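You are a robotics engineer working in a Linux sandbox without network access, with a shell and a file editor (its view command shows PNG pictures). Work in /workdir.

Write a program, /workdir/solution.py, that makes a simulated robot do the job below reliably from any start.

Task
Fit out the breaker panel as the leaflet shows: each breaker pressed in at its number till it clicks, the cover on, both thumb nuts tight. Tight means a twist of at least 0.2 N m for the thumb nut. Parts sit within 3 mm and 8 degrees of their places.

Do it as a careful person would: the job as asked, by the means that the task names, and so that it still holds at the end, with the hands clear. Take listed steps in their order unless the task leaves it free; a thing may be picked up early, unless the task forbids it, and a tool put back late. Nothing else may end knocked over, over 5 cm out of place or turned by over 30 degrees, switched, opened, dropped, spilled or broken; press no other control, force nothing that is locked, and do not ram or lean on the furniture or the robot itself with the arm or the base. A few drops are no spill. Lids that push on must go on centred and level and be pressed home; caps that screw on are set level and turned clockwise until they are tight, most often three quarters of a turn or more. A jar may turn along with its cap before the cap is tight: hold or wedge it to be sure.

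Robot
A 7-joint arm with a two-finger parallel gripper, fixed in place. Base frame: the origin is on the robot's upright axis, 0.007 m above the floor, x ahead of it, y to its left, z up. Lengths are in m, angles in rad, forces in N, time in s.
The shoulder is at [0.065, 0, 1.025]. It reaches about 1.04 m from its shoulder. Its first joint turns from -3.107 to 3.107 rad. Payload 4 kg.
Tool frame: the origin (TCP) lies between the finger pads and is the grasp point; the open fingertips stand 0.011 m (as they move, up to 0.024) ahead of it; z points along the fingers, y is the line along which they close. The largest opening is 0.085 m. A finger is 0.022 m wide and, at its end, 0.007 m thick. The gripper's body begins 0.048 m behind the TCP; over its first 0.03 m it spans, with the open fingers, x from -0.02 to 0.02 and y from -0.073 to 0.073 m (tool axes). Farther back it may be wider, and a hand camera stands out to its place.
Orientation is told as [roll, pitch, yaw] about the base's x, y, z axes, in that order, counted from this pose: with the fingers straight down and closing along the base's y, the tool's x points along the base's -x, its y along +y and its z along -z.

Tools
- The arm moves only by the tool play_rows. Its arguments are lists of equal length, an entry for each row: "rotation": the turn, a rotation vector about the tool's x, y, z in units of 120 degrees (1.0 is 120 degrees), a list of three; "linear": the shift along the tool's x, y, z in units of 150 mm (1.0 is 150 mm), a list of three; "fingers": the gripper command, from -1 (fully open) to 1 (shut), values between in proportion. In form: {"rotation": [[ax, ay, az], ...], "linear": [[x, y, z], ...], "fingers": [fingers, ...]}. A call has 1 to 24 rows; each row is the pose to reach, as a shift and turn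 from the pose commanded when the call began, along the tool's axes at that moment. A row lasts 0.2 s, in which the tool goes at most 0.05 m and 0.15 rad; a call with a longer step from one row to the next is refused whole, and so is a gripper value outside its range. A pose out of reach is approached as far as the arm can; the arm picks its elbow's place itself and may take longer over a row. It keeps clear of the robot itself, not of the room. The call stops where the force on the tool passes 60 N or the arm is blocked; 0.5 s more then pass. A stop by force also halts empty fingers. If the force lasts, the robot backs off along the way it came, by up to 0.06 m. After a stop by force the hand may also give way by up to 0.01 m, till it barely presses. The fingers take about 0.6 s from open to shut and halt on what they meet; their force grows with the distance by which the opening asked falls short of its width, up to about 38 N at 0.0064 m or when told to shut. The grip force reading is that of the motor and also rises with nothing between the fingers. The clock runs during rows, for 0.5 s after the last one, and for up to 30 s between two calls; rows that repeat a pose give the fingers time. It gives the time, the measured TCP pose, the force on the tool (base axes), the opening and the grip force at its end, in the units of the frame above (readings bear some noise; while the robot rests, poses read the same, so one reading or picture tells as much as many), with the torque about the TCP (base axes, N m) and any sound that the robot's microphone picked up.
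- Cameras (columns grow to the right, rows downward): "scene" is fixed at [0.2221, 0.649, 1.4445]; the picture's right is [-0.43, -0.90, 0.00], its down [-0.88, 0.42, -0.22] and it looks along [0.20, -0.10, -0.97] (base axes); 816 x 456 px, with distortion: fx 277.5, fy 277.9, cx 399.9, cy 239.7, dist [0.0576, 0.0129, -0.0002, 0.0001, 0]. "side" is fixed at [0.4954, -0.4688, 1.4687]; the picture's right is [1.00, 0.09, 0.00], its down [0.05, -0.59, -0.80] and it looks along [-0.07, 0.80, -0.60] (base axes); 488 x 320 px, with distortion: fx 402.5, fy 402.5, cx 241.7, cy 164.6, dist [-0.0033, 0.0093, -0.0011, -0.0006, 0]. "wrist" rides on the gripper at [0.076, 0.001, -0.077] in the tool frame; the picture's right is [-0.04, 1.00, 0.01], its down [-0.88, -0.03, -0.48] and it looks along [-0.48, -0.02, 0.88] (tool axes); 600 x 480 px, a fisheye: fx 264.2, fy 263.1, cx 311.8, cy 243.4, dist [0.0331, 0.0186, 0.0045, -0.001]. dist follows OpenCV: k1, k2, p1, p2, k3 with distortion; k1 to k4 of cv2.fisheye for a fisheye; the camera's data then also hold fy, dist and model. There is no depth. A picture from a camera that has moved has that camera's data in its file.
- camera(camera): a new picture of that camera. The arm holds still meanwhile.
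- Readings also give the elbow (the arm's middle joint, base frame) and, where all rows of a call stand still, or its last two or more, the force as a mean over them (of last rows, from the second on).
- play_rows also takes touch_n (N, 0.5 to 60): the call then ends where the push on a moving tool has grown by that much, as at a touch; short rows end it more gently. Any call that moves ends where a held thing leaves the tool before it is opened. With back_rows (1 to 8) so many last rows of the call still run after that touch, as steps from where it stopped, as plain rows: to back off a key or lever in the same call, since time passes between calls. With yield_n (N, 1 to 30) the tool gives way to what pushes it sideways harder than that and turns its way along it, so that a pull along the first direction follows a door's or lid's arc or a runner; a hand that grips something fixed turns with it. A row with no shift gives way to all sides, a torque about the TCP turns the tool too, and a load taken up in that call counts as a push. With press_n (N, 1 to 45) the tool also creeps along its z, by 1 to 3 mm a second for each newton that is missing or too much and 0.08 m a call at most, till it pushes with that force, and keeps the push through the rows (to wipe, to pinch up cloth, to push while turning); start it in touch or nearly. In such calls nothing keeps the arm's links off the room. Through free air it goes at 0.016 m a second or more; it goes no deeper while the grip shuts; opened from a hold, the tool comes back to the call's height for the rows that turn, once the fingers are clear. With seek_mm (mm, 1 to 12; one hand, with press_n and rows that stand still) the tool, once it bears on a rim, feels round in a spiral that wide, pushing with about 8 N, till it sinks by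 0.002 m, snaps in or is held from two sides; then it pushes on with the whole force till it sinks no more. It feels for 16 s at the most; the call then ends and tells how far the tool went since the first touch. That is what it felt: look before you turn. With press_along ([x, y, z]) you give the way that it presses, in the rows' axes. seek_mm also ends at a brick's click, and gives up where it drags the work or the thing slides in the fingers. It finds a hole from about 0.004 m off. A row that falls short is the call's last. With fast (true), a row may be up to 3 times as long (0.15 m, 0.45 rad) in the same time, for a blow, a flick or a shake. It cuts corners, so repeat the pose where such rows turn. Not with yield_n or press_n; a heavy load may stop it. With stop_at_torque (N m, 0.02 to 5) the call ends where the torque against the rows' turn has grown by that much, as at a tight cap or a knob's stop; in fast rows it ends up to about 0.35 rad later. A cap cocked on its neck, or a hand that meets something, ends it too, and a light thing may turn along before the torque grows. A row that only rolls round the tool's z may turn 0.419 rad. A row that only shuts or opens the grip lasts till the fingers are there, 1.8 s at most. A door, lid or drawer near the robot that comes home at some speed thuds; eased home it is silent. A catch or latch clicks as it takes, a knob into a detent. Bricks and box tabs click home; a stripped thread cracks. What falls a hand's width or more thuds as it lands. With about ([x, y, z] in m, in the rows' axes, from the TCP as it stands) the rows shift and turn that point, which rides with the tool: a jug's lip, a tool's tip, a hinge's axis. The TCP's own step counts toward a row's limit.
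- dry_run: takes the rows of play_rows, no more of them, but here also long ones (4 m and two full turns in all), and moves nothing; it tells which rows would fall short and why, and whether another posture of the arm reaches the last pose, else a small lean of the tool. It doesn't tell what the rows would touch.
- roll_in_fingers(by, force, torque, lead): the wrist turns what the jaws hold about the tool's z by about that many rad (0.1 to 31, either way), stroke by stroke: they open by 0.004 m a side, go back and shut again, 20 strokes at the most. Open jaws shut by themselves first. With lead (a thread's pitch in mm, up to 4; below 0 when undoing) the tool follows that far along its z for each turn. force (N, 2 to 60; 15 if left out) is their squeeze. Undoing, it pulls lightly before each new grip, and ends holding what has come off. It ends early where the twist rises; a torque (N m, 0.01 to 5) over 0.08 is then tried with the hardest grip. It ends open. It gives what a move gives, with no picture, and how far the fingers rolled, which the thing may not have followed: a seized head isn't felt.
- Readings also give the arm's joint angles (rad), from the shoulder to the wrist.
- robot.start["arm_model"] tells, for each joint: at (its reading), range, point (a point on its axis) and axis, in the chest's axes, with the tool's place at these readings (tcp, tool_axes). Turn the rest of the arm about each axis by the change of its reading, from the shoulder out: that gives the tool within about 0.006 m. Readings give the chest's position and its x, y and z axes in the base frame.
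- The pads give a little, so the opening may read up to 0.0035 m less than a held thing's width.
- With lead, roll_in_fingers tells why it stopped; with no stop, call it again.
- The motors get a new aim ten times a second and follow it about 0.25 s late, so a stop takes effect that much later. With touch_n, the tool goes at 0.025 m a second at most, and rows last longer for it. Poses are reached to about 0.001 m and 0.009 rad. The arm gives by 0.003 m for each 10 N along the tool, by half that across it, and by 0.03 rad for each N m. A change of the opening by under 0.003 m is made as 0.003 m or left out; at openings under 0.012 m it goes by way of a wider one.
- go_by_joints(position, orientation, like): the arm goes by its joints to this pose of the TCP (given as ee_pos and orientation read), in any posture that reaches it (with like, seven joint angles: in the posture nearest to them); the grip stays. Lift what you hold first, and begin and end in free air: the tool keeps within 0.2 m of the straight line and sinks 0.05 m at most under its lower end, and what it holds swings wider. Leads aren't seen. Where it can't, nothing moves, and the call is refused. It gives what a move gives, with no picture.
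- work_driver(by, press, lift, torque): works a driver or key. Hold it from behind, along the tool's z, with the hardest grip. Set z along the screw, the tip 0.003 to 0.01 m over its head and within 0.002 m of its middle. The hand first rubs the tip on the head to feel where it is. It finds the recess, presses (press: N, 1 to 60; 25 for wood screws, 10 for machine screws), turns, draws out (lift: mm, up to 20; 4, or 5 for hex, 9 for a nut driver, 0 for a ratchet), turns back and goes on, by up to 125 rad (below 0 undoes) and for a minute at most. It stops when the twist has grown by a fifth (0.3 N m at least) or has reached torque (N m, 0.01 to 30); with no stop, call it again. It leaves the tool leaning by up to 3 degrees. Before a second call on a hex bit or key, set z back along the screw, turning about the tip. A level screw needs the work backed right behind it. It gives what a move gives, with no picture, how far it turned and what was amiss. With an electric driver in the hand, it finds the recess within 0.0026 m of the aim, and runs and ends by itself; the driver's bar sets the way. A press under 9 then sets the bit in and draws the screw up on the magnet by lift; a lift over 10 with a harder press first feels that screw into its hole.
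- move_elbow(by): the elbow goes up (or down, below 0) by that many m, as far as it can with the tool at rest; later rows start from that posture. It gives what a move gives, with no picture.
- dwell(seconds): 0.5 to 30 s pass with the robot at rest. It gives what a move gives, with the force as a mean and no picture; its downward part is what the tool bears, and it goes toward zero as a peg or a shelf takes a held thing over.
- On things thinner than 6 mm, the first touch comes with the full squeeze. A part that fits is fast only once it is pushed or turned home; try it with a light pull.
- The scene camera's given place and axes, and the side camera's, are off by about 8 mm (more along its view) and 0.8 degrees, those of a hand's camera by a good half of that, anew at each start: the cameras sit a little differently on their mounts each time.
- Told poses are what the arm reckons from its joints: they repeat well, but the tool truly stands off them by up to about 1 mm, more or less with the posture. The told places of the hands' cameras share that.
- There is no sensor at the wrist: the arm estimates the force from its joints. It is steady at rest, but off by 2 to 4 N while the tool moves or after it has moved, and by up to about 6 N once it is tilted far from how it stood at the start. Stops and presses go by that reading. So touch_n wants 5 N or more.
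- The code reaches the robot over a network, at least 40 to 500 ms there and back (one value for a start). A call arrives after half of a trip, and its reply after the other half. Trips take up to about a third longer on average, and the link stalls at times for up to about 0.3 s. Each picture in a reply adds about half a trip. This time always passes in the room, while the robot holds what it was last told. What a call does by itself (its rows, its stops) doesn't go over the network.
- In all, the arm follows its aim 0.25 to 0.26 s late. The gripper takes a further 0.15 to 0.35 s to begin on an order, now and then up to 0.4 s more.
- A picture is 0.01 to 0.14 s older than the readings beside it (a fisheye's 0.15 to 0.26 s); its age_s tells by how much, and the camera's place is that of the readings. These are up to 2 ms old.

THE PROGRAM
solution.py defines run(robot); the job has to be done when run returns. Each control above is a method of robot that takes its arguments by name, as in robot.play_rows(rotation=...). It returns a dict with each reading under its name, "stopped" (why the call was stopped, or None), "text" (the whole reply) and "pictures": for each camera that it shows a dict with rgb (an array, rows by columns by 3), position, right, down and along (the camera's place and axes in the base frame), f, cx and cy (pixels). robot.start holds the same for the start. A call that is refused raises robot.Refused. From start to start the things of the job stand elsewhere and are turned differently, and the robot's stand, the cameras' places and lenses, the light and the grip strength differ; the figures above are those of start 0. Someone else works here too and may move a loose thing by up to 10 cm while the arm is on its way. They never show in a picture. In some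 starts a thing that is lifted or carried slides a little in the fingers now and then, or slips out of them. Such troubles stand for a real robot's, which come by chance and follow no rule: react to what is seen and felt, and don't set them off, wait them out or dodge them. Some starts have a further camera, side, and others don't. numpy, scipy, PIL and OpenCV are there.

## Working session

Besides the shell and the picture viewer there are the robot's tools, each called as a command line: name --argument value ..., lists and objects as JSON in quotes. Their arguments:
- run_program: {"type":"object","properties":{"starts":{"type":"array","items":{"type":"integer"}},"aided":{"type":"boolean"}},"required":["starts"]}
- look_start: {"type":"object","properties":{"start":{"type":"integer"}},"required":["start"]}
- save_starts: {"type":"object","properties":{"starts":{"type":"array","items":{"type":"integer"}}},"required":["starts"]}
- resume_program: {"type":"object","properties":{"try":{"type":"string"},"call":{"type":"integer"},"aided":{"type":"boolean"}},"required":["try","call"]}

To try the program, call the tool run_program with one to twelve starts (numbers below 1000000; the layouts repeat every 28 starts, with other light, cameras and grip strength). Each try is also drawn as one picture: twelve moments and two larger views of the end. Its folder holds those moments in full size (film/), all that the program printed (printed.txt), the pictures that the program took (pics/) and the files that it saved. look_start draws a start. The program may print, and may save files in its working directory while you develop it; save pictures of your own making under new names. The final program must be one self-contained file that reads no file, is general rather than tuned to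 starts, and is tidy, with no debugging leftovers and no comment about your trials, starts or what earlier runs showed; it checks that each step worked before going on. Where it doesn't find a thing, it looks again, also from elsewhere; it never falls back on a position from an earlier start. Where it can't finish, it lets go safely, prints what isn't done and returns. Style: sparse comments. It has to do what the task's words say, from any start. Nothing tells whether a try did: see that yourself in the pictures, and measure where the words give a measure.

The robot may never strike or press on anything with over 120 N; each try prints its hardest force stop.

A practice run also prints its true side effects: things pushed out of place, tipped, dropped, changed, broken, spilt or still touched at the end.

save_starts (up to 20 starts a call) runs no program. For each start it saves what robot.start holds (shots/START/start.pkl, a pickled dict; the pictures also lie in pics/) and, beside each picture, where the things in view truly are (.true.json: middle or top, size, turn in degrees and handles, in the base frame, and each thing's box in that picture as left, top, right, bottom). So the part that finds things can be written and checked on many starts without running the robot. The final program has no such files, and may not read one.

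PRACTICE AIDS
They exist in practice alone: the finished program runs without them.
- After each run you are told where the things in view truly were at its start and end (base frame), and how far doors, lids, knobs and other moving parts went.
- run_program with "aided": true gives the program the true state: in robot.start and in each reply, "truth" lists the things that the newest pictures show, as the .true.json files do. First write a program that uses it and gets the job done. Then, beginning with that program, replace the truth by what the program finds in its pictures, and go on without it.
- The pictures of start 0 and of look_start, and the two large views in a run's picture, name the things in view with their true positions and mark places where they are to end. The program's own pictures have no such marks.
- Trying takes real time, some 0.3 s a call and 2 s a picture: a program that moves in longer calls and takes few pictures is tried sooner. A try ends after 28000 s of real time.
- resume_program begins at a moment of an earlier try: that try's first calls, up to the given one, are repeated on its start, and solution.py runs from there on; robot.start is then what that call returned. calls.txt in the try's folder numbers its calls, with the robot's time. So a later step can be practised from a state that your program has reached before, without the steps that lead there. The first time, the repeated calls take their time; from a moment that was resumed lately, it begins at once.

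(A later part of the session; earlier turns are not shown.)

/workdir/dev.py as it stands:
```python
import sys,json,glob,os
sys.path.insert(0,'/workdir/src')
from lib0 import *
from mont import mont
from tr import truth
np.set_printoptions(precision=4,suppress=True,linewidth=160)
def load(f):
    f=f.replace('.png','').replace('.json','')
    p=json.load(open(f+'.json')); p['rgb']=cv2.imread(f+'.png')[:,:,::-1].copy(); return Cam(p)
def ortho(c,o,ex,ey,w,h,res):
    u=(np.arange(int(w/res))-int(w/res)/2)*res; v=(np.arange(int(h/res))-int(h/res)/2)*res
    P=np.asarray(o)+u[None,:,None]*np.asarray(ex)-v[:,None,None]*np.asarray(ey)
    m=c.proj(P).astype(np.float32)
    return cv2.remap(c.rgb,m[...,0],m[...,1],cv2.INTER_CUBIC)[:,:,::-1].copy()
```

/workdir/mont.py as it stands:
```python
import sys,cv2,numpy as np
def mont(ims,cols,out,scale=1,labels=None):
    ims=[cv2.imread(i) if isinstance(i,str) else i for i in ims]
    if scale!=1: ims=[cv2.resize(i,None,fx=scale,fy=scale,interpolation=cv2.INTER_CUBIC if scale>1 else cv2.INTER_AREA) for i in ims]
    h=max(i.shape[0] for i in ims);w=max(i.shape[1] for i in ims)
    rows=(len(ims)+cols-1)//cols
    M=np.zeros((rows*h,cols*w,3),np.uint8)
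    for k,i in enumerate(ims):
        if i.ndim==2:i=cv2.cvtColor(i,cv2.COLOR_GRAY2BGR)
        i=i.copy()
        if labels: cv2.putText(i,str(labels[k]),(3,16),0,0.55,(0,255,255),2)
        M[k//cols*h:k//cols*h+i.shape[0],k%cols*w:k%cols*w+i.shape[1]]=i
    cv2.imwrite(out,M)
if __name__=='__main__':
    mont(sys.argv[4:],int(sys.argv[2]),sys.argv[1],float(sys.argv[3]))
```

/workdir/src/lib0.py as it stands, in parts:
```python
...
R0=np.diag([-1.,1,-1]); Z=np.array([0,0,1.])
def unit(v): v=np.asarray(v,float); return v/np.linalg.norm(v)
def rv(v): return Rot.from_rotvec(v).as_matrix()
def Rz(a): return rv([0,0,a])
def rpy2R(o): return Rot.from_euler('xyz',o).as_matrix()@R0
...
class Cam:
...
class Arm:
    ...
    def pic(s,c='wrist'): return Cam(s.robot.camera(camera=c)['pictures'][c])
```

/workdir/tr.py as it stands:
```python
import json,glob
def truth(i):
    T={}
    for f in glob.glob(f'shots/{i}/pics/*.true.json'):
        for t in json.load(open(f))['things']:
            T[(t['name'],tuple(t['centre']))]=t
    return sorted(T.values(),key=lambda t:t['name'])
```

View /workdir/v/a.png

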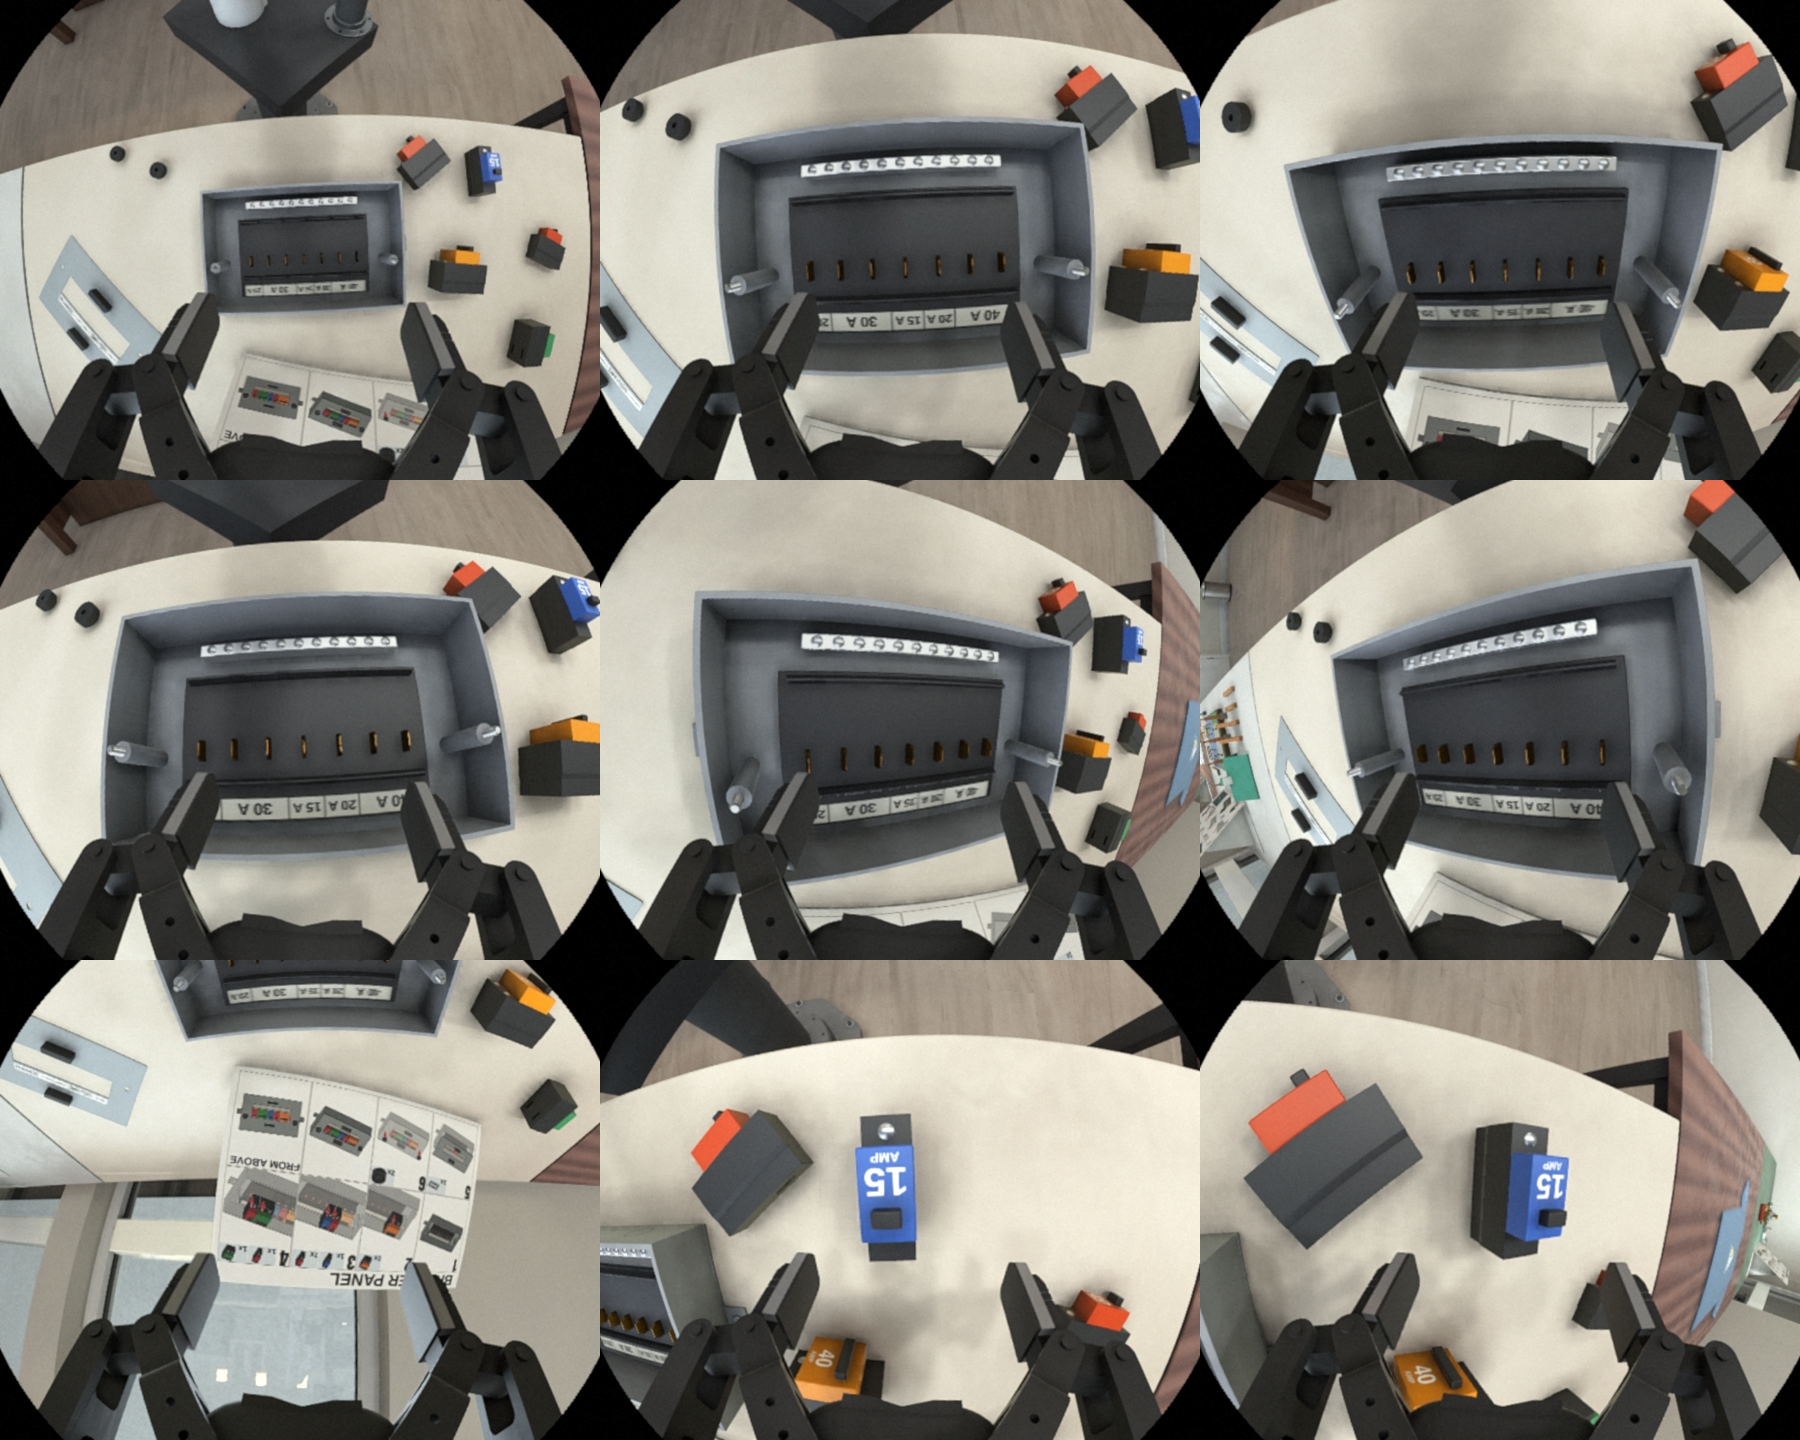

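View /workdir/v/b.png

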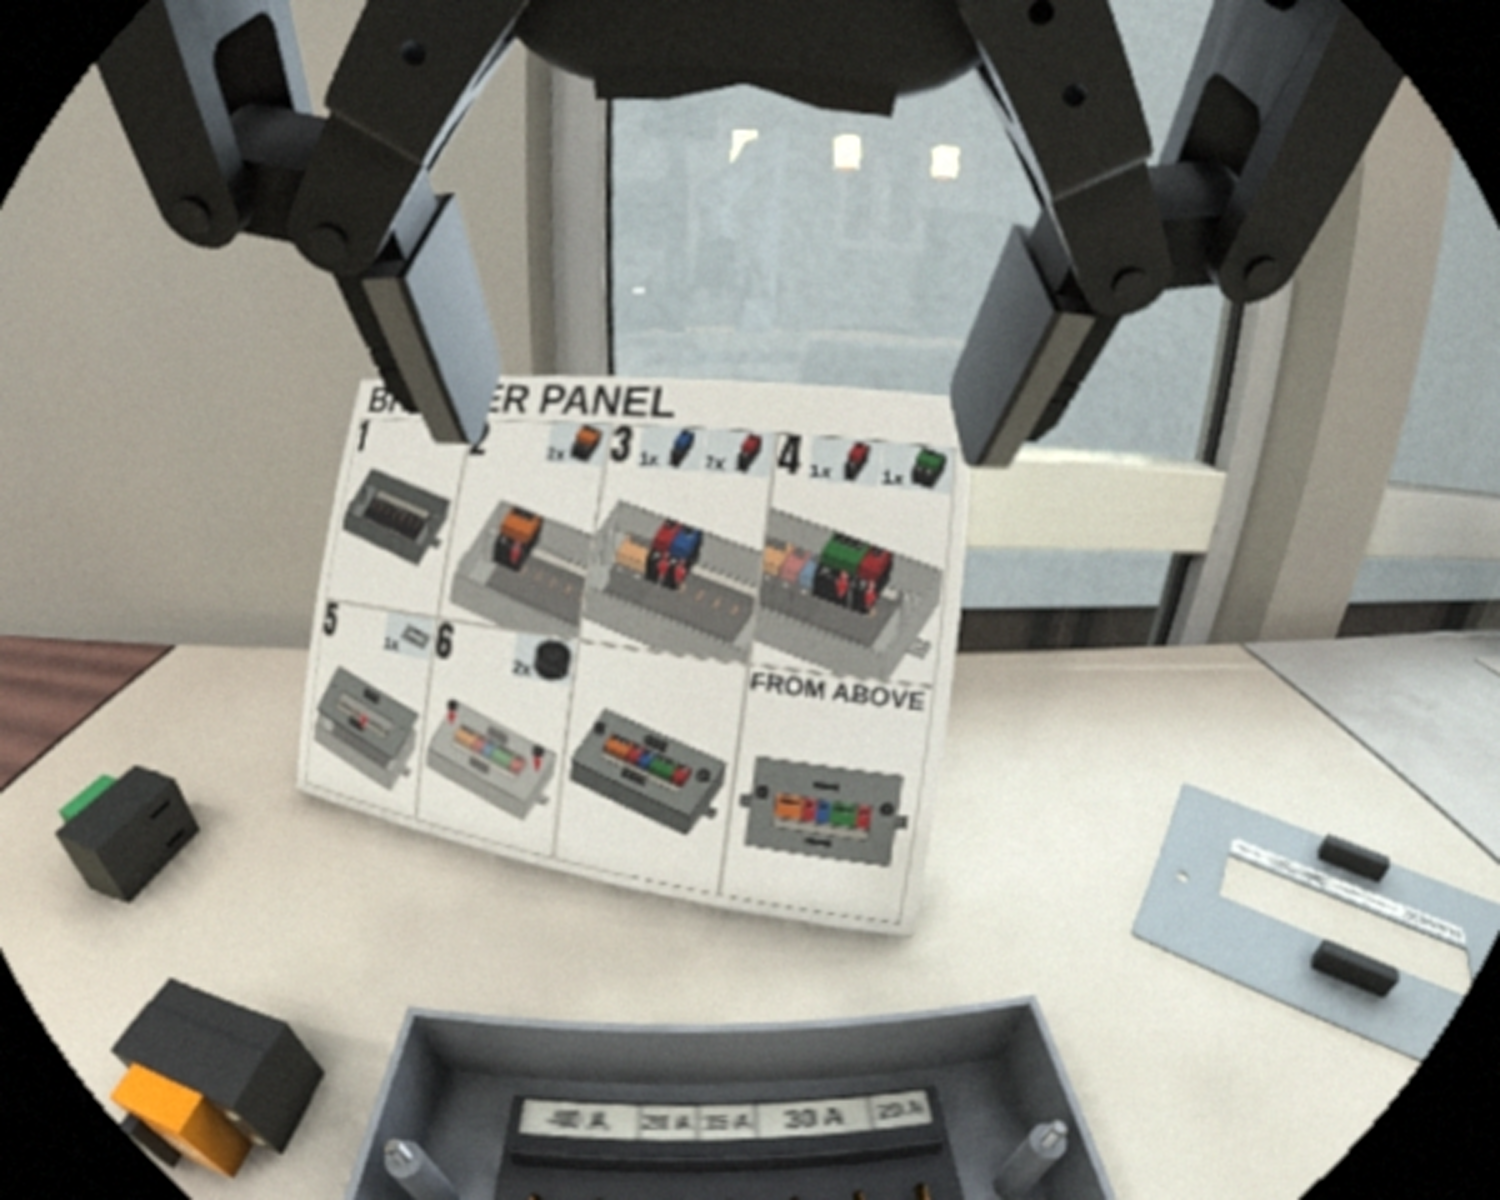

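```bash
cd /workdir && cat > kin0.py <<'E'
from dev import *
def zero(i):
    s=pickle.load(open(f'shots/{i}/start.pkl','rb')); m=s['arm_model']
    P=np.array(m['point']); A=np.array(m['axis']); A/=np.linalg.norm(A,axis=1)[:,None]; t=np.array(m['tcp']); T=np.array(m['tool_axes'])
    for j in range(7):
        R=rv(-A[j]*m['at'][j]); o=P[j].copy()
        P[j+1:]=(P[j+1:]-o)@R.T+o; A[j+1:]=A[j+1:]@R.T; t=R@(t-o)+o; T=T@R.T
    print(P,A,t,T,sep='\n')
zero(0);zero(5)
for i in range(12):
    s=pickle.load(open(f'shots/{i}/start.pkl','rb')); R=rpy2R(s['orientation']); c=Cam(s['pictures']['wrist'])
    print(R.T@(c.pos-s['ee_pos']),R.T@c.R[:,2],c.f,c.c,c.d)
E
python3 kin0.py; python3 -c "
from dev import *
ims=[]
for i in [2,9,13,17,23,24,25,27,28,1,7,8,10,14,15,26]:
    s=pickle.load(open(f'shots/{i}/start.pkl','rb')); c=Cam(s['pictures']['scene'])
    o=np.array(s['ee_pos'])+[0,0,.1]; d=unit(o-c.pos); ex=unit(np.cross(d,Z)); ey=np.cross(ex,d)
    ims.append(ortho(c,o,ex,ey,.3,.3,.0008))
mont(ims,4,'v/a.png')
"
```

```text
[[ 0.06    0.     -0.1284]
 [ 0.06   -0.0054  0.    ]
 [ 0.06   -0.0118  0.2104]
 [ 0.0599 -0.0054  0.4207]
 [ 0.0599  0.001   0.6293]
 [ 0.0599  0.0012  0.7351]
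 [ 0.0598  0.0014  0.9025]]
[[ 0.      0.      1.    ]
 [-0.      1.      0.    ]
 [ 0.0001  0.0001 -1.    ]
 [ 0.      1.     -0.    ]
 [ 0.0001 -0.0001 -1.    ]
 [ 0.0001  1.     -0.    ]
 [ 0.0001 -0.     -1.    ]]
[0.0598 0.0014 1.0446]
[[-1.      0.0002 -0.0001]
 [-0.0002 -1.      0.    ]
 [-0.0001  0.      1.    ]]
[[ 0.06    0.     -0.1284]
 [ 0.06   -0.0053  0.    ]
 [ 0.06   -0.0117  0.2103]
 [ 0.06   -0.0054  0.4208]
 [ 0.0599  0.0009  0.6292]
 [ 0.0599  0.0011  0.7352]
 [ 0.0598  0.0013  0.9027]]
[[ 0.      0.      1.    ]
 [ 0.      1.      0.    ]
 [ 0.     -0.     -1.    ]
 [ 0.      1.      0.    ]
 [ 0.0001  0.     -1.    ]
 [ 0.0001  1.      0.    ]
 [ 0.0002  0.     -1.    ]]
[0.0599 0.0014 1.0447]
[[-1.      0.     -0.0002]
 [-0.     -1.     -0.    ]
 [-0.0002 -0.      1.    ]]
[ 0.0762  0.0009 -0.0778] [-0.4764 -0.0235  0.8789] [264.2 263.1] [311.8 243.4] [ 0.0331  0.0186  0.0045 -0.001 ]
[ 0.0745 -0.0039 -0.0765] [-0.4591 -0.0316  0.8878] [246.6 245.6] [302.8 236.3] [ 0.079   0.0061  0.0006 -0.0011]
[ 0.0779  0.0049 -0.0802] [-0.4908  0.0186  0.8711] [257.7 256.6] [304.5 245.4] [ 0.0668  0.0181  0.0018 -0.0009]
[ 0.0817 -0.0024 -0.0835] [-0.3672 -0.0022  0.9301] [264.3 263.2] [282.  234.2] [ 0.0429  0.0173  0.0008 -0.0011]
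[ 0.0835  0.0051 -0.0801] [-0.3678 -0.0498  0.9286] [280.4 279.2] [307.6 247.1] [ 0.026   0.018   0.0013 -0.0009]
[ 0.0763 -0.0038 -0.0794] [-0.3625  0.0333  0.9314] [258.5 257.5] [289.1 238.5] [ 0.0412  0.0186  0.0027 -0.0007]
[ 0.0747 -0.0004 -0.0762] [-0.4956 -0.0641  0.8662] [260. 259.] [300.7 233.2] [ 0.0354  0.0145  0.002  -0.0021]
[ 0.0837  0.002  -0.0811] [-0.4453 -0.0665  0.8929] [275.8 274.7] [296.3 241.7] [ 0.0585  0.0167  0.0054 -0.0008]
[ 0.0812 -0.0042 -0.079 ] [-0.4762  0.0585  0.8774] [290.6 289.4] [301.7 238.5] [-0.01    0.02    0.0048 -0.0014]
[ 0.0776  0.0022 -0.0773] [-0.4354  0.0475  0.899 ] [275.2 274. ] [309.1 226.3] [ 0.0395  0.0209  0.0041 -0.0003]
[ 0.0839 -0.0022 -0.0804] [-0.4688 -0.0112  0.8833] [259. 258.] [295.1 243.7] [ 0.0286  0.0147  0.0067 -0.0009]
[ 0.0748 -0.0042 -0.0779] [-0.4684  0.0018  0.8835] [264.5 263.5] [293.8 235.3] [ 0.0618  0.0057  0.003  -0.0011]
```

View /workdir/v/a.png

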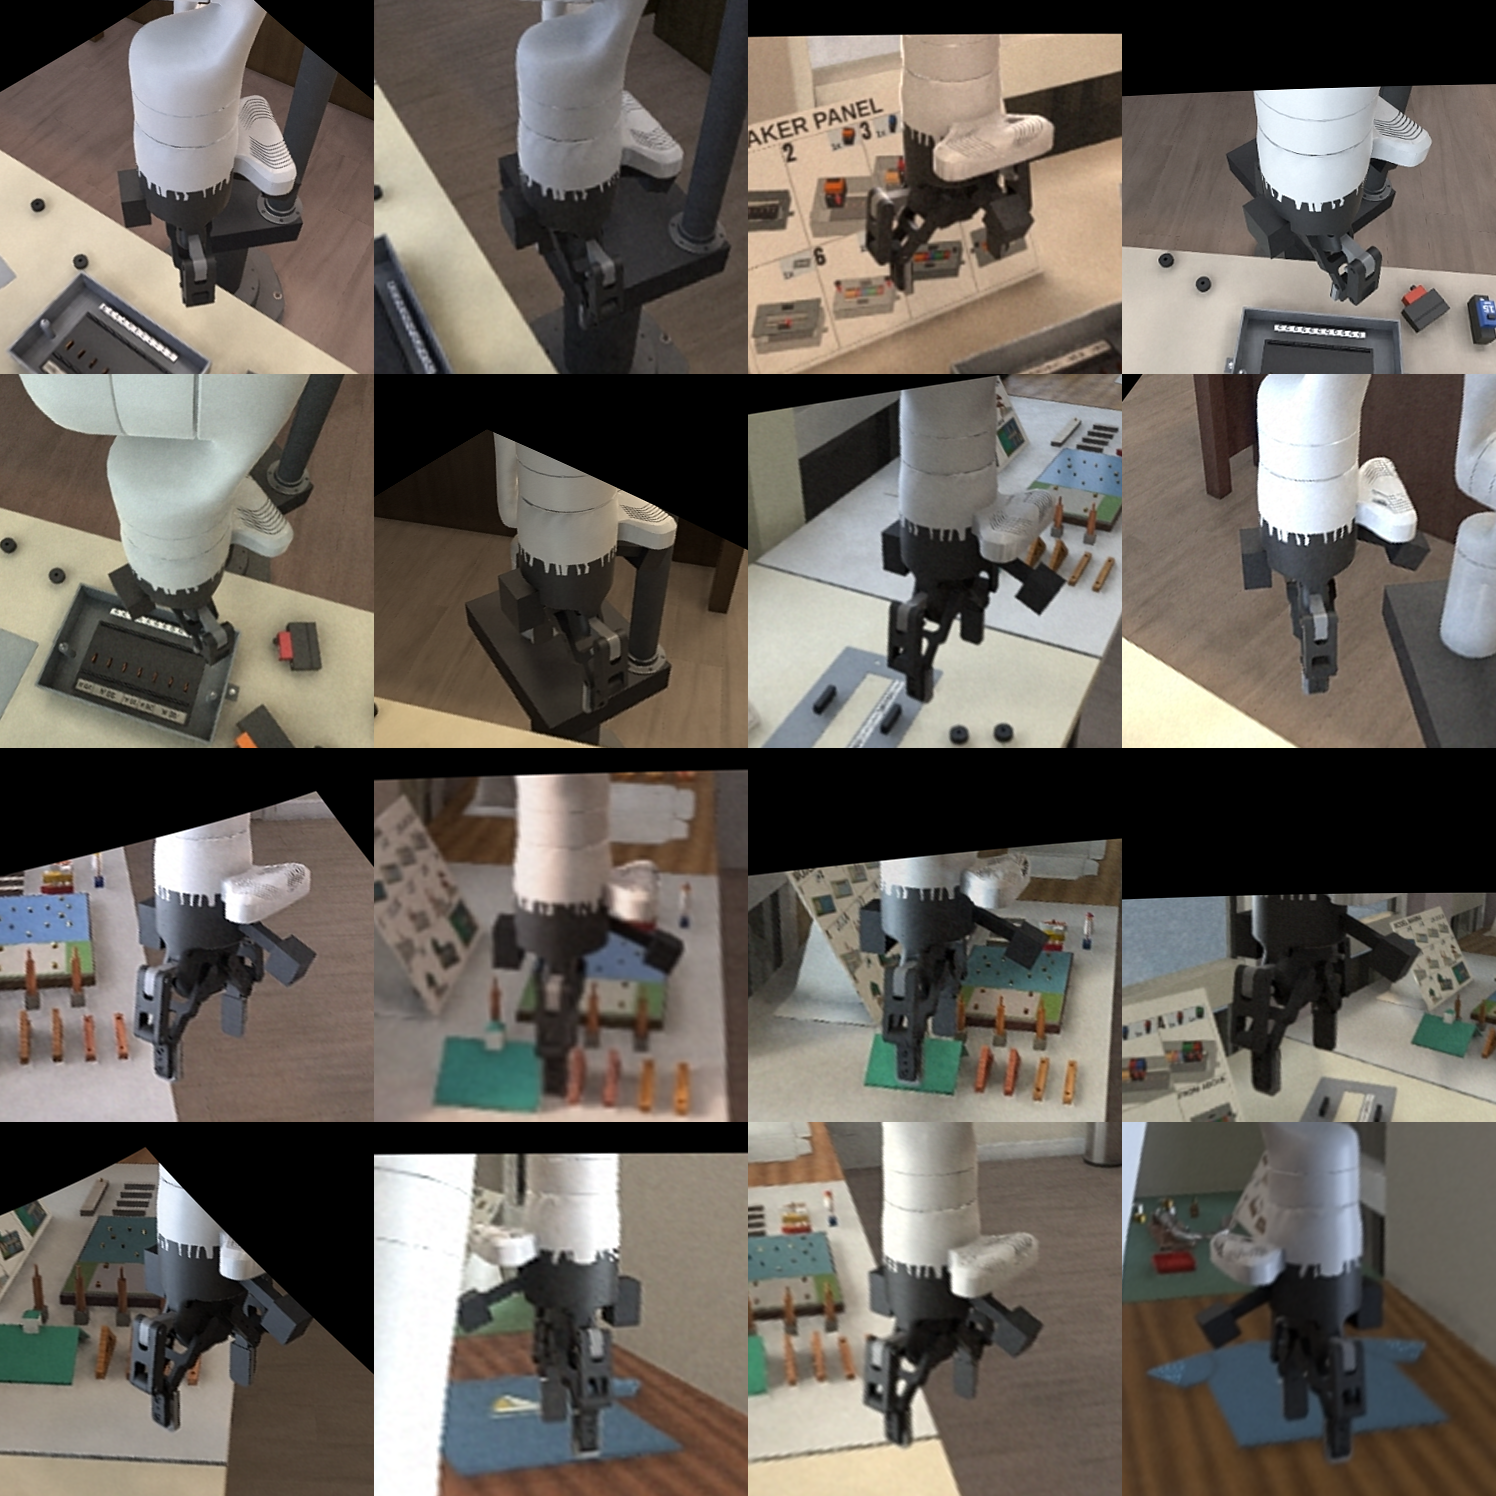

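```bash
cd /workdir && cat > src/lib1.py <<'E'
SH=np.array([.06,0,1.0248]); L1,L2,L3=.4208,.3143,.3095
def wrap(a): return (a+np.pi)%(2*np.pi)-np.pi
def bearing(p): return np.arctan2(p[1]-SH[1],p[0]-SH[0])
def hand(p,roll=0.,out=0.,side=0.):
    return Rz(bearing(p))@rv([side,-out,0])@Rz(np.pi+roll)@R0
def polar(p,R):
    b=bearing(p); M=Rz(-b)@R; z=M[:,2]; ax=np.cross(-Z,z); n=np.linalg.norm(ax)
    t=ax/max(n,1e-9)*np.arctan2(n,-z[2]); x=rv(-t)@M[:,0]
    return np.array([b,np.hypot(*(p-SH)[:2]),p[2],np.arctan2(x[1],x[0]),-t[1],t[0]])
def unpolar(c):
    p=np.array([SH[0]+c[1]*np.cos(c[0]),SH[1]+c[1]*np.sin(c[0]),c[2]]); return p,hand(p,*c[3:])
def joints(p,R):
    w=p-L3*R[:,2]-SH; d=np.linalg.norm(w); c4=(d*d-L1*L1-L2*L2)/(2*L1*L2)
    q4=np.arccos(np.clip(c4,-1,1)); q1=np.arctan2(w[1],w[0])
    q2=np.arccos(w[2]/d)-np.arctan2(L2*np.sin(q4),L1+L2*np.cos(q4))
    M=(Rz(q1)@rv([0,q2+q4,0])).T@R@np.diag([-1.,-1,1])
    return np.array([q1,q2,0,q4,-np.arctan2(M[1,2],M[0,2]),np.arccos(np.clip(M[2,2],-1,1)),-np.arctan2(M[2,1],-M[2,0])])
class Arm2(Arm):
    def rows(s,poses,fing=None,**kw):
        r=Arm.rows(s,poses,fing,**kw)
        if 'out of reach' in r['text']:
            print('SHORT',[l for l in r['text'].split('\n') if 'reach' in l]); s.cp,s.cR=s.p.copy(),s.R.copy(); r['stopped']='short'
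        return r
    def go(s,p,R,fing=None):
        a,b=polar(s.cp,s.cR),polar(np.array(p),R); n=1
        while True:
            P=[unpolar(a+(b-a)*k/n) for k in range(n+1)]
            if all(np.linalg.norm(u[0]-v[0])<.047 and Rot.from_matrix(u[1].T@v[1]).magnitude()<.14 for u,v in zip(P,P[1:])): break
            n+=1
        for i in range(1,n+1,24):
            r=s.rows(P[i:i+24],fing)
            if r['stopped']: print('STOP',r['stopped']); break
        return r
    def rep(s,tag=''):
        r=s.r
        print(tag,'t',r['clock'],'p',np.round(s.p,4),'err',np.round((s.p-s.cp)*1e3,1),np.round(Rot.from_matrix(s.R@s.cR.T).as_rotvec()*1e3),'F',r['contact_force'],'T',r['ft_torque'],'op',r['opening'],r['gripper_force'],'q',np.round(r['joint angles'],2),'my',np.round(joints(s.p,s.R),2))
E
cat > src/e1.py <<'E'
def run(robot):
    np.set_printoptions(suppress=True,linewidth=250)
    a=Arm2(robot)
    pc=np.array([0.299,0.398,0.744]); out=unit([0.109,0.118,0]); rt=np.cross(out,Z)
    def look(pos,roll=0,o=0.,sd=0.):
        pos=np.array(pos); R=hand(pos,roll,o,sd); p=pos-R@a.camp
        a.go(p,R); a.rep(); c=a.pic(); 
    look(pc+[0,0,.45],0,.4)
    look(pc+[0,0,.26],0,.3)
    look(pc+[0,0,.22]+.06*out,0,0)
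    look(pc+[0,0,.22]-.08*rt,1.57)
    look(pc+[0,0,.22]-.06*out,2.7)
    look(pc+[0,0,.22]+.08*rt,-1.57)
    look(pc+[0,0,.22]-.06*out,-2.7)
    look(pc+[0,0,.24]+.12*out+.1*rt,-2.7,.3)
    look(pc+[0,0,.17]+.14*out+.13*rt,-2.7,.1)
    look(pc+[0,0,.19]+.12*out+.0*rt,-2.7,.2)
    look(pc+[0,0,.28]+.17*out+.0*rt,-2.7,.2)
    look(pc+[0,0,.3],-1,0)
    b=np.array([0.672,0.209,0.744])
    look(b+[0,0,.3],0,.3)
    look(b+[0,0,.18],0,.3)
    look(b+[-.08,0,.18],-2.7,.1)
    look(b+[0,-.08,.16],-1.57,.1)
    look(b+[0,.08,.16],1.57,.1)
    look(b+[0,0,.3],0,.1)
    b=np.array([0.375,0.143,0.744])
    look(b+[0,0,.2],0,.2)
    look(b+[0.02,0,.125],0,0)
    look(b+[0.0,-.09,.125],-1.57,0)
    look(b+[0,0,.3],0,.1)
    b=np.array([0.015,0.52,0.744])
    look(b+[0,0,.3],0,.3)
    look(b+[0,0,.19],0,.1)
    look(b+[0,.1,.18],0,0)
    look(b+[-.1,0,.18],1.57,0)
    look(b+[0,0,.2],0,0)
    b=np.array([0.132,0.823,0.744])
    look(b+[0,-.05,.2],0,.7)
    look(b+[0.1,-.12,.17],-2,.3)
    b=np.array([0.157,0.594,0.744])
    look(b+[0,0,.19],0,0)
    look(b+[-.07,-.07,.19],2.4,0)
    p=np.array([.3,.4,1.])
    a.go(p,hand(p,1.57))
    for f in (-1,-.5,0,.5,.8,1):
        a.rows([(a.cp,a.cR)],f); a.rep(str(f)); a.pic()
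    a.go(p,hand(p,1.57,1.0),-1); a.rep(); a.pic('scene'); a.pic('side')
    a.go(p,hand(p,0,1.0),-1); a.rep(); a.pic('scene'); a.pic('side')
    print(robot.dry_run(rotation=[[0,0,0],[0,0,0]],linear=[[0,0,1],[0,0,6]],fingers=[-1,-1]))
    print(robot.dry_run(rotation=[[0,0,0]],linear=[[0,0,1]],fingers=[-1]))
    r=robot.camera(camera='wrist'); print(list(r),r['text'])
E
cat src/lib0.py src/lib1.py src/e1.py > solution.py
```

```text
(no output)
```

run_program --starts '[17]'

```text
start 17: the program ran to its end; ended at 122 s after 86 calls; force stops 0; side effects: none; picture: runs/005_start17/film.png
truly, at the start (base frame, m): panel cover middle [0.672, 0.209, 0.755], turned 93.0 degrees; forty amp breaker middle [0.157, 0.594, 0.77], turned 39.0 degrees; twenty amp breaker middle [0.075, 0.432, 0.757], turned 84.0 degrees; fifteen amp breaker middle [0.015, 0.52, 0.78], turned -43.0 degrees; thirty amp breaker middle [0.132, 0.823, 0.77], turned -51.0 degrees; twenty amp breaker middle [-0.015, 0.721, 0.757], turned 24.0 degrees; thumb nut middle [0.375, 0.143, 0.753], turned 69.0 degrees; thumb nut middle [0.409, 0.053, 0.753], turned 26.0 degrees
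truly, at the end (base frame, m): panel cover middle [0.672, 0.209, 0.755], turned 93.0 degrees; forty amp breaker middle [0.157, 0.594, 0.77], turned 39.0 degrees; twenty amp breaker middle [0.075, 0.432, 0.757], turned 84.0 degrees; fifteen amp breaker middle [0.015, 0.52, 0.78], turned -43.0 degrees; thirty amp breaker middle [0.132, 0.823, 0.77], turned -51.0 degrees; twenty amp breaker middle [-0.015, 0.721, 0.757], turned 24.0 degrees; thumb nut middle [0.446, 0.181, 0.753], turned 68.0 degrees; thumb nut middle [0.409, 0.053, 0.753], turned 26.0 degrees; leaflet middle [0.478, 0.694, 0.882], turned -53.0 degrees
 [ 1.4   0.68  0.    1.52 -0.    0.94  0.01]
 t 101.1 p [0.1444 0.5839 0.8571] err [ 0.2 -0.   0.6] [1. 1. 2.] F [-0.4, -0.1, 1.4] T [0.15, -0.01, -0.05] op 0.0851 0.1 q [ 1.14  0.92 -0.62  1.2   0.52  1.18  2.16] my [ 1.43  0.83  0.    1.22 -0.    1.1   2.5 ]
-1 t 105.0 p [0.2998 0.3997 1.    ] err [-0.2 -0.3  0. ] [4. 2. 4.] F [-0.6, -1.7, 1.9] T [0.31, -0.06, -0.08] op 0.0851 0.1 q [ 0.75  0.45 -0.41  1.48  0.18  1.25  1.42] my [ 1.03  0.41  0.    1.49 -0.    1.24  1.58]
-0.5 t 106.6 p [0.2998 0.3998 1.    ] err [-0.2 -0.2  0. ] [4. 2. 4.] F [-0.6, -1.6, 2.0] T [0.29, -0.06, -0.09] op 0.064 0.0 q [ 0.75  0.45 -0.41  1.48  0.18  1.25  1.42] my [ 1.03  0.41  0.    1.49 -0.    1.24  1.58]
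0 t 108.3 p [0.2998 0.3997 0.9999] err [-0.2 -0.3 -0.1] [4. 2. 4.] F [-0.7, -1.7, 2.0] T [0.3, -0.07, -0.08] op 0.0419 0.1 q [ 0.75  0.45 -0.41  1.48  0.18  1.25  1.42] my [ 1.03  0.41  0.    1.49 -0.    1.24  1.58]
0.5 t 109.9 p [0.2998 0.3997 0.9999] err [-0.2 -0.3 -0.1] [4. 2. 4.] F [-0.6, -1.7, 2.0] T [0.3, -0.05, -0.08] op 0.0211 0.0 q [ 0.75  0.45 -0.41  1.48  0.18  1.25  1.42] my [ 1.03  0.41  0.    1.49 -0.    1.24  1.58]
0.8 t 111.5 p [0.2998 0.3997 0.9999] err [-0.2 -0.3 -0.1] [4. 2. 4.] F [-0.6, -1.7, 1.9] T [0.3, -0.05, -0.08] op 0.0083 0.0 q [ 0.75  0.45 -0.41  1.48  0.18  1.25  1.42] my [ 1.03  0.41  0.    1.49 -0.    1.24  1.58]
1 t 113.1 p [0.2998 0.3997 0.9999] err [-0.2 -0.3 -0.1] [4. 2. 4.] F [-0.6, -1.7, 2.0] T [0.3, -0.06, -0.08] op 0.0 63.0 q [ 0.75  0.45 -0.41  1.48  0.18  1.25  1.42] my [ 1.03  0.41  0.    1.49 -0.    1.24  1.58]
 t 116.4 p [0.2997 0.3995 1.0008] err [-0.3 -0.5  0.8] [-0. -4. -0.] F [0.7, -1.3, 1.5] T [-0.23, 0.28, 0.08] op 0.0851 0.1 q [ 1.28  0.12  0.29  2.52  0.09 -0.5   1.48] my [ 1.03  0.13  0.    2.51  3.13  0.5  -1.56]
 t 120.2 p [0.2995 0.3998 1.0005] err [-0.5 -0.2  0.5] [-2.  1. -1.] F [0.4, -2.2, 4.3] T [-0.43, 0.4, 0.17] op 0.0851 0.0 q [ 1.03  0.12  0.01  2.51  0.01 -0.49 -0.01] my [ 1.03  0.12  0.    2.51  3.14  0.49 -3.14]
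{'stopped': None, 'text': 'would fall short: row 2 (row 2: joint 4 at its end (1 is at the shoulder); short by 0.298 m and 0.0 rad; no clear posture reaches the last pose from here)', 'would fall short': 'row 2 (row 2: joint 4 at its end (1 is at the shoulder); short by 0.298 m and 0.0 rad; no clear posture reaches the last pose from here)', 'pictures': {}}
{'stopped': None, 'text': 'every row is in reach', 'every row is in reach': '', 'pictures': {}}
['stopped', 'text', 'taken', 'pictures'] taken
```

```bash
cd /workdir && head -32 runs/005_start17/printed.txt | sed 's/F .*op 0.0851//' ; ls runs/005_start17/pics/*.png | xargs -n1 basename | tr '\n' ' '; python3 -c "
from dev import *
f=sorted(glob.glob('runs/005_start17/pics/*wrist.png'))[1:]
mont(f[7:11],2,'v/a.png',1.5,[x[-13:-10] for x in f[7:11]])
g=f[12:17]+f[18:21]+f[24:26]+f[27:29]
mont(g,3,'v/b.png',1,[x[-13:-10] for x in g])
"
```

```text
 t 3.8 p [0.2781 0.3567 1.0904] err [ 0.6 -0.5  0. ] [3. 1. 2.]  0.1 q [ 1.12 -0.02  0.1   1.82 -0.01  0.94  0.02] my [ 1.02 -0.02  0.    1.82 -0.01  0.94  0.02]
 t 5.7 p [0.2718 0.3477 0.9055] err [-0.5 -0.8  0. ] [1. 2. 0.]  0.0 q [ 1.12  0.25  0.13  2.15 -0.1   0.44  0.11] my [ 1.02  0.25  0.    2.15 -0.01  0.44  0.02]
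 t 7.3 p [0.2976 0.3699 0.8865] err [-0.  -0.8 -0. ] [-3.  4. -0.]  0.0 q [ 1.1   0.49  0.14  1.77 -0.09  0.89  0.09] my [ 1.    0.49  0.    1.77 -0.    0.89  0.01]
 t 11.0 p [0.3185 0.4232 0.8864] err [ 0.4 -0.8 -0.1] [-1.  3.  3.]  0.0 q [ 0.84  0.62 -0.29  1.56  0.2   0.99  1.58] my [ 1.02  0.6   0.    1.57 -0.    0.98  1.74]
 t 13.6 p [0.3242 0.4041 0.8866] err [-0.   0.   0.1] [2. 3. 2.]  0.0 q [ 0.63  0.65 -0.58  1.61  0.4   1.    2.44] my [ 0.99  0.57  0.    1.62 -0.    0.95  2.78]
 t 21.8 p [0.2938 0.3958 0.8868] err [ 0.4 -0.1  0.3] [ 4. -0. -4.]  0.1 q [ 1.43  0.57  0.6   1.72 -0.38  0.96 -1.4 ] my [ 1.04  0.52  0.    1.71 -0.    0.91 -1.75]
 t 24.2 p [0.2619 0.4362 0.8865] err [ 0.5 -0.5 -0. ] [ 2. -2. -1.]  0.0 q [ 1.66  0.68  0.84  1.66 -0.56  1.07 -2.28] my [ 1.14  0.56  0.    1.63  0.    0.94 -2.78]
 t 26.4 p [0.4907 0.5127 0.9316] err [ 0.3  0.6 -0.2] [-5.  2. -1.]  0.0 q [ 1.28  0.85  0.86  1.2  -0.73  1.07 -2.32] my [ 0.88  0.74  0.    1.18  0.03  0.93 -2.78]
 t 28.0 p [0.522  0.4959 0.8445] err [ 0.2 -0.1  0.3] [-0. -2. -3.]  0.1 q [ 1.12  1.07  0.8   0.95 -0.73  1.26 -2.4 ] my [ 0.82  0.98  0.    0.93  0.01  1.13 -2.77]
 t 29.9 p [0.3975 0.5793 0.8726] err [ 0.3 -0.8 -0.1] [-3. -2. -4.]  0.0 q [ 1.4   0.96  0.8   1.13 -0.72  1.11 -2.35] my [ 1.05  0.86  0.    1.11  0.02  0.97 -2.78]
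 t 31.5 p [0.4325 0.6162 0.9627] err [ 0.2 -0.4  0. ] [-4.  2.  5.]  0.0 q [ 1.24  1.01  0.8   0.63 -0.69  1.46 -2.52] my [ 1.03  0.96  0.    0.6   0.01  1.38 -2.75]
 t 35.3 p [0.2162 0.3928 0.9665] err [-0.1 -0.1 -0. ] [5. 0. 4.]  0.1 q [ 1.59  0.37  0.55  1.72 -0.22  1.11 -0.94] my [ 1.19  0.35  0.    1.7  -0.    1.09 -1.16]
 t 38.7 p [0.6197 0.1879 0.9454] err [ 0.  -0.5 -0.1] [4. 3. 6.]  0.0 q [ 0.6   0.57  0.46  1.5  -0.37  0.84  0.3 ] my [ 0.32  0.55  0.    1.49 -0.01  0.8   0.02]
 t 40.3 p [0.6204 0.1879 0.8258] err [ 0.7 -0.5  0.3] [4. 1. 2.]  0.1 q [ 0.53  0.73  0.34  1.65 -0.47  0.54  0.4 ] my [ 0.32  0.72  0.    1.63 -0.01  0.49  0.02]
 t 45.4 p [0.6544 0.2736 0.8539] err [ 0.7 -0.2 -0.3] [-2. -1. -1.]  0.0 q [ 0.83  1.07  1.02  1.08 -0.9   1.3  -2.28] my [ 0.44  0.91  0.    1.05  0.01  1.08 -2.77]
 t 47.8 p [0.66   0.2108 0.8272] err [ 0.1 -0.3  0.6] [-0.  1.  3.]  0.0 q [ 0.72  1.01  0.84  1.19 -0.77  1.14 -1.24] my [ 0.34  0.9   0.    1.17  0.02  0.97 -1.71]
 t 54.9 p [0.7167 0.2185 0.827 ] err [ 0.1 -0.  -0.1] [-0. -0.  1.]  0.0 q [ 0.36  1.04  0.13  0.86 -0.14  1.15  1.76] my [ 0.32  1.04  0.    0.85 -0.01  1.14  1.7 ]
 t 58.8 p [0.6021 0.1821 0.9586] err [-0.1 -0.3 -0. ] [ 0.  2. -2.]  0.0 q [ 0.63  0.65  0.56  1.3  -0.38  1.19  0.27] my [ 0.32  0.62  0.    1.28 -0.    1.15  0.  ]
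 t 61.4 p [0.3154 0.1125 0.8519] err [-0.8 -1.   0.3] [-2.  0.  0.]  0.0 q [ 0.81  0.2   0.47  2.51 -0.38  0.28  0.42] my [ 0.41  0.19  0.    2.5  -0.    0.25  0.01]
 t 62.9 p [0.3189 0.1075 0.7915] err [-1.  -0.6 -0. ] [0. 4. 1.]  0.0 q [ 0.65  0.48  0.35  2.39 -0.48  0.34  0.52] my [ 0.39  0.46  0.    2.38 -0.01  0.31  0.02]
 t 66.6 p [0.3583 0.1338 0.7917] err [-0.3 -0.4  0.2] [ 0. -2. -0.]  0.1 q [ 1.05  0.66  0.89  2.26 -0.91  0.64 -0.88] my [ 0.42  0.51  0.    2.24  0.    0.39 -1.83]
 t 70.4 p [0.3082 0.1097 0.9596] err [ 0.1 -0.1  1. ] [-0.  1.  5.]  0.1 q [ 1.3  -0.1   0.83  2.24  0.1   0.87 -0.09] my [ 0.41 -0.04  0.    2.22 -0.    0.87  0.02]
 t 74.6 p [0.0218 0.4636 0.9457] err [-0.6 -0.6  0.2] [-1. -2. -0.]  0.1 q [ 1.51  0.3  -0.18  1.91  0.1   0.64 -0.08] my [1.65 0.29 0.   1.91 0.   0.64 0.  ]
 t 76.2 p [0.0233 0.4455 0.8486] err [-0.7 -0.4 -0. ] [ 0. -2.  0.]  0.0 q [ 1.54  0.52 -0.16  1.9   0.14  0.63 -0.12] my [1.65 0.51 0.   1.9  0.   0.63 0.  ]
 t 77.7 p [0.0236 0.5375 0.8474] err [ 0.  -0.1  0.9] [-2.  2. -1.]  0.1 q [ 1.55  0.74 -0.16  1.44  0.13  0.96 -0.09] my [ 1.64  0.73  0.    1.45 -0.    0.96  0.01]
 t 81.3 p [-0.006   0.5444  0.8465] err [-0.1 -0.3  0. ] [ 2. -1.  1.]  0.0 q [ 1.37  0.84 -0.6   1.4   0.5   1.06  1.35] my [1.69 0.75 0.   1.41 0.   0.97 1.72]
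 t 85.0 p [0.0245 0.4373 0.8669] err [-0.2 -0.4  0.4] [ 4.  4. -1.]  0.0 q [ 1.53  0.52 -0.17  1.8   0.11  0.82 -0.09] my [ 1.65  0.52  0.    1.81 -0.01  0.82  0.01]
 t 88.0 p [0.1333 0.759  0.8317] err [-0.  -0.4  0.3] [-2.  0. -1.]  0.1 q [ 1.45  0.92 -0.04  1.4   0.17  0.13 -0.14] my [ 1.47  0.91  0.    1.4  -0.01  0.13  0.02]
 t 92.2 p [0.1701 0.7729 0.8498] err [-0.4 -0.3  0.4] [-1. -4. -4.]  0.0 q [ 1.57  1.14  0.47  0.64 -0.44  1.12 -1.96] my [ 1.44  1.13  0.    0.62  0.04  1.09 -2.13]
 t 96.4 p [0.1464 0.5114 0.8575] err [ 0.2 -0.5  1. ] [ 2. -0. -0.]  0.2 q [ 1.41  0.68  0.01  1.52 -0.01  0.94  0.01] my [ 1.4   0.68  0.    1.52 -0.    0.94  0.01]
 t 101.1 p [0.1444 0.5839 0.8571] err [ 0.2 -0.   0.6] [1. 1. 2.]  0.1 q [ 1.14  0.92 -0.62  1.2   0.52  1.18  2.16] my [ 1.43  0.83  0.    1.22 -0.    1.1   2.5 ]
-1 t 105.0 p [0.2998 0.3997 1.    ] err [-0.2 -0.3  0. ] [4. 2. 4.]  0.1 q [ 0.75  0.45 -0.41  1.48  0.18  1.25  1.42] my [ 1.03  0.41  0.    1.49 -0.    1.24  1.58]
000_scene.png 000_side.png 000_wrist.png 002_wrist.png 005_wrist.png 007_wrist.png 010_wrist.png 012_wrist.png 016_wrist.png 018_wrist.png 021_wrist.png 023_wrist.png 025_wrist.png 028_wrist.png 030_wrist.png 033_wrist.png 035_wrist.png 038_wrist.png 040_wrist.png 044_wrist.png 046_wrist.png 049_wrist.png 051_wrist.png 054_wrist.png 056_wrist.png 059_wrist.png 061_wrist.png 063_wrist.png 066_wrist.png 068_wrist.png 071_wrist.png 073_wrist.png 076_wrist.png 078_wrist.png 082_wrist.png 084_wrist.png 086_wrist.png 089_wrist.png 091_wrist.png 093_wrist.png 096_scene.png 097_side.png 099_scene.png 100_side.png 103_wrist.png 
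```

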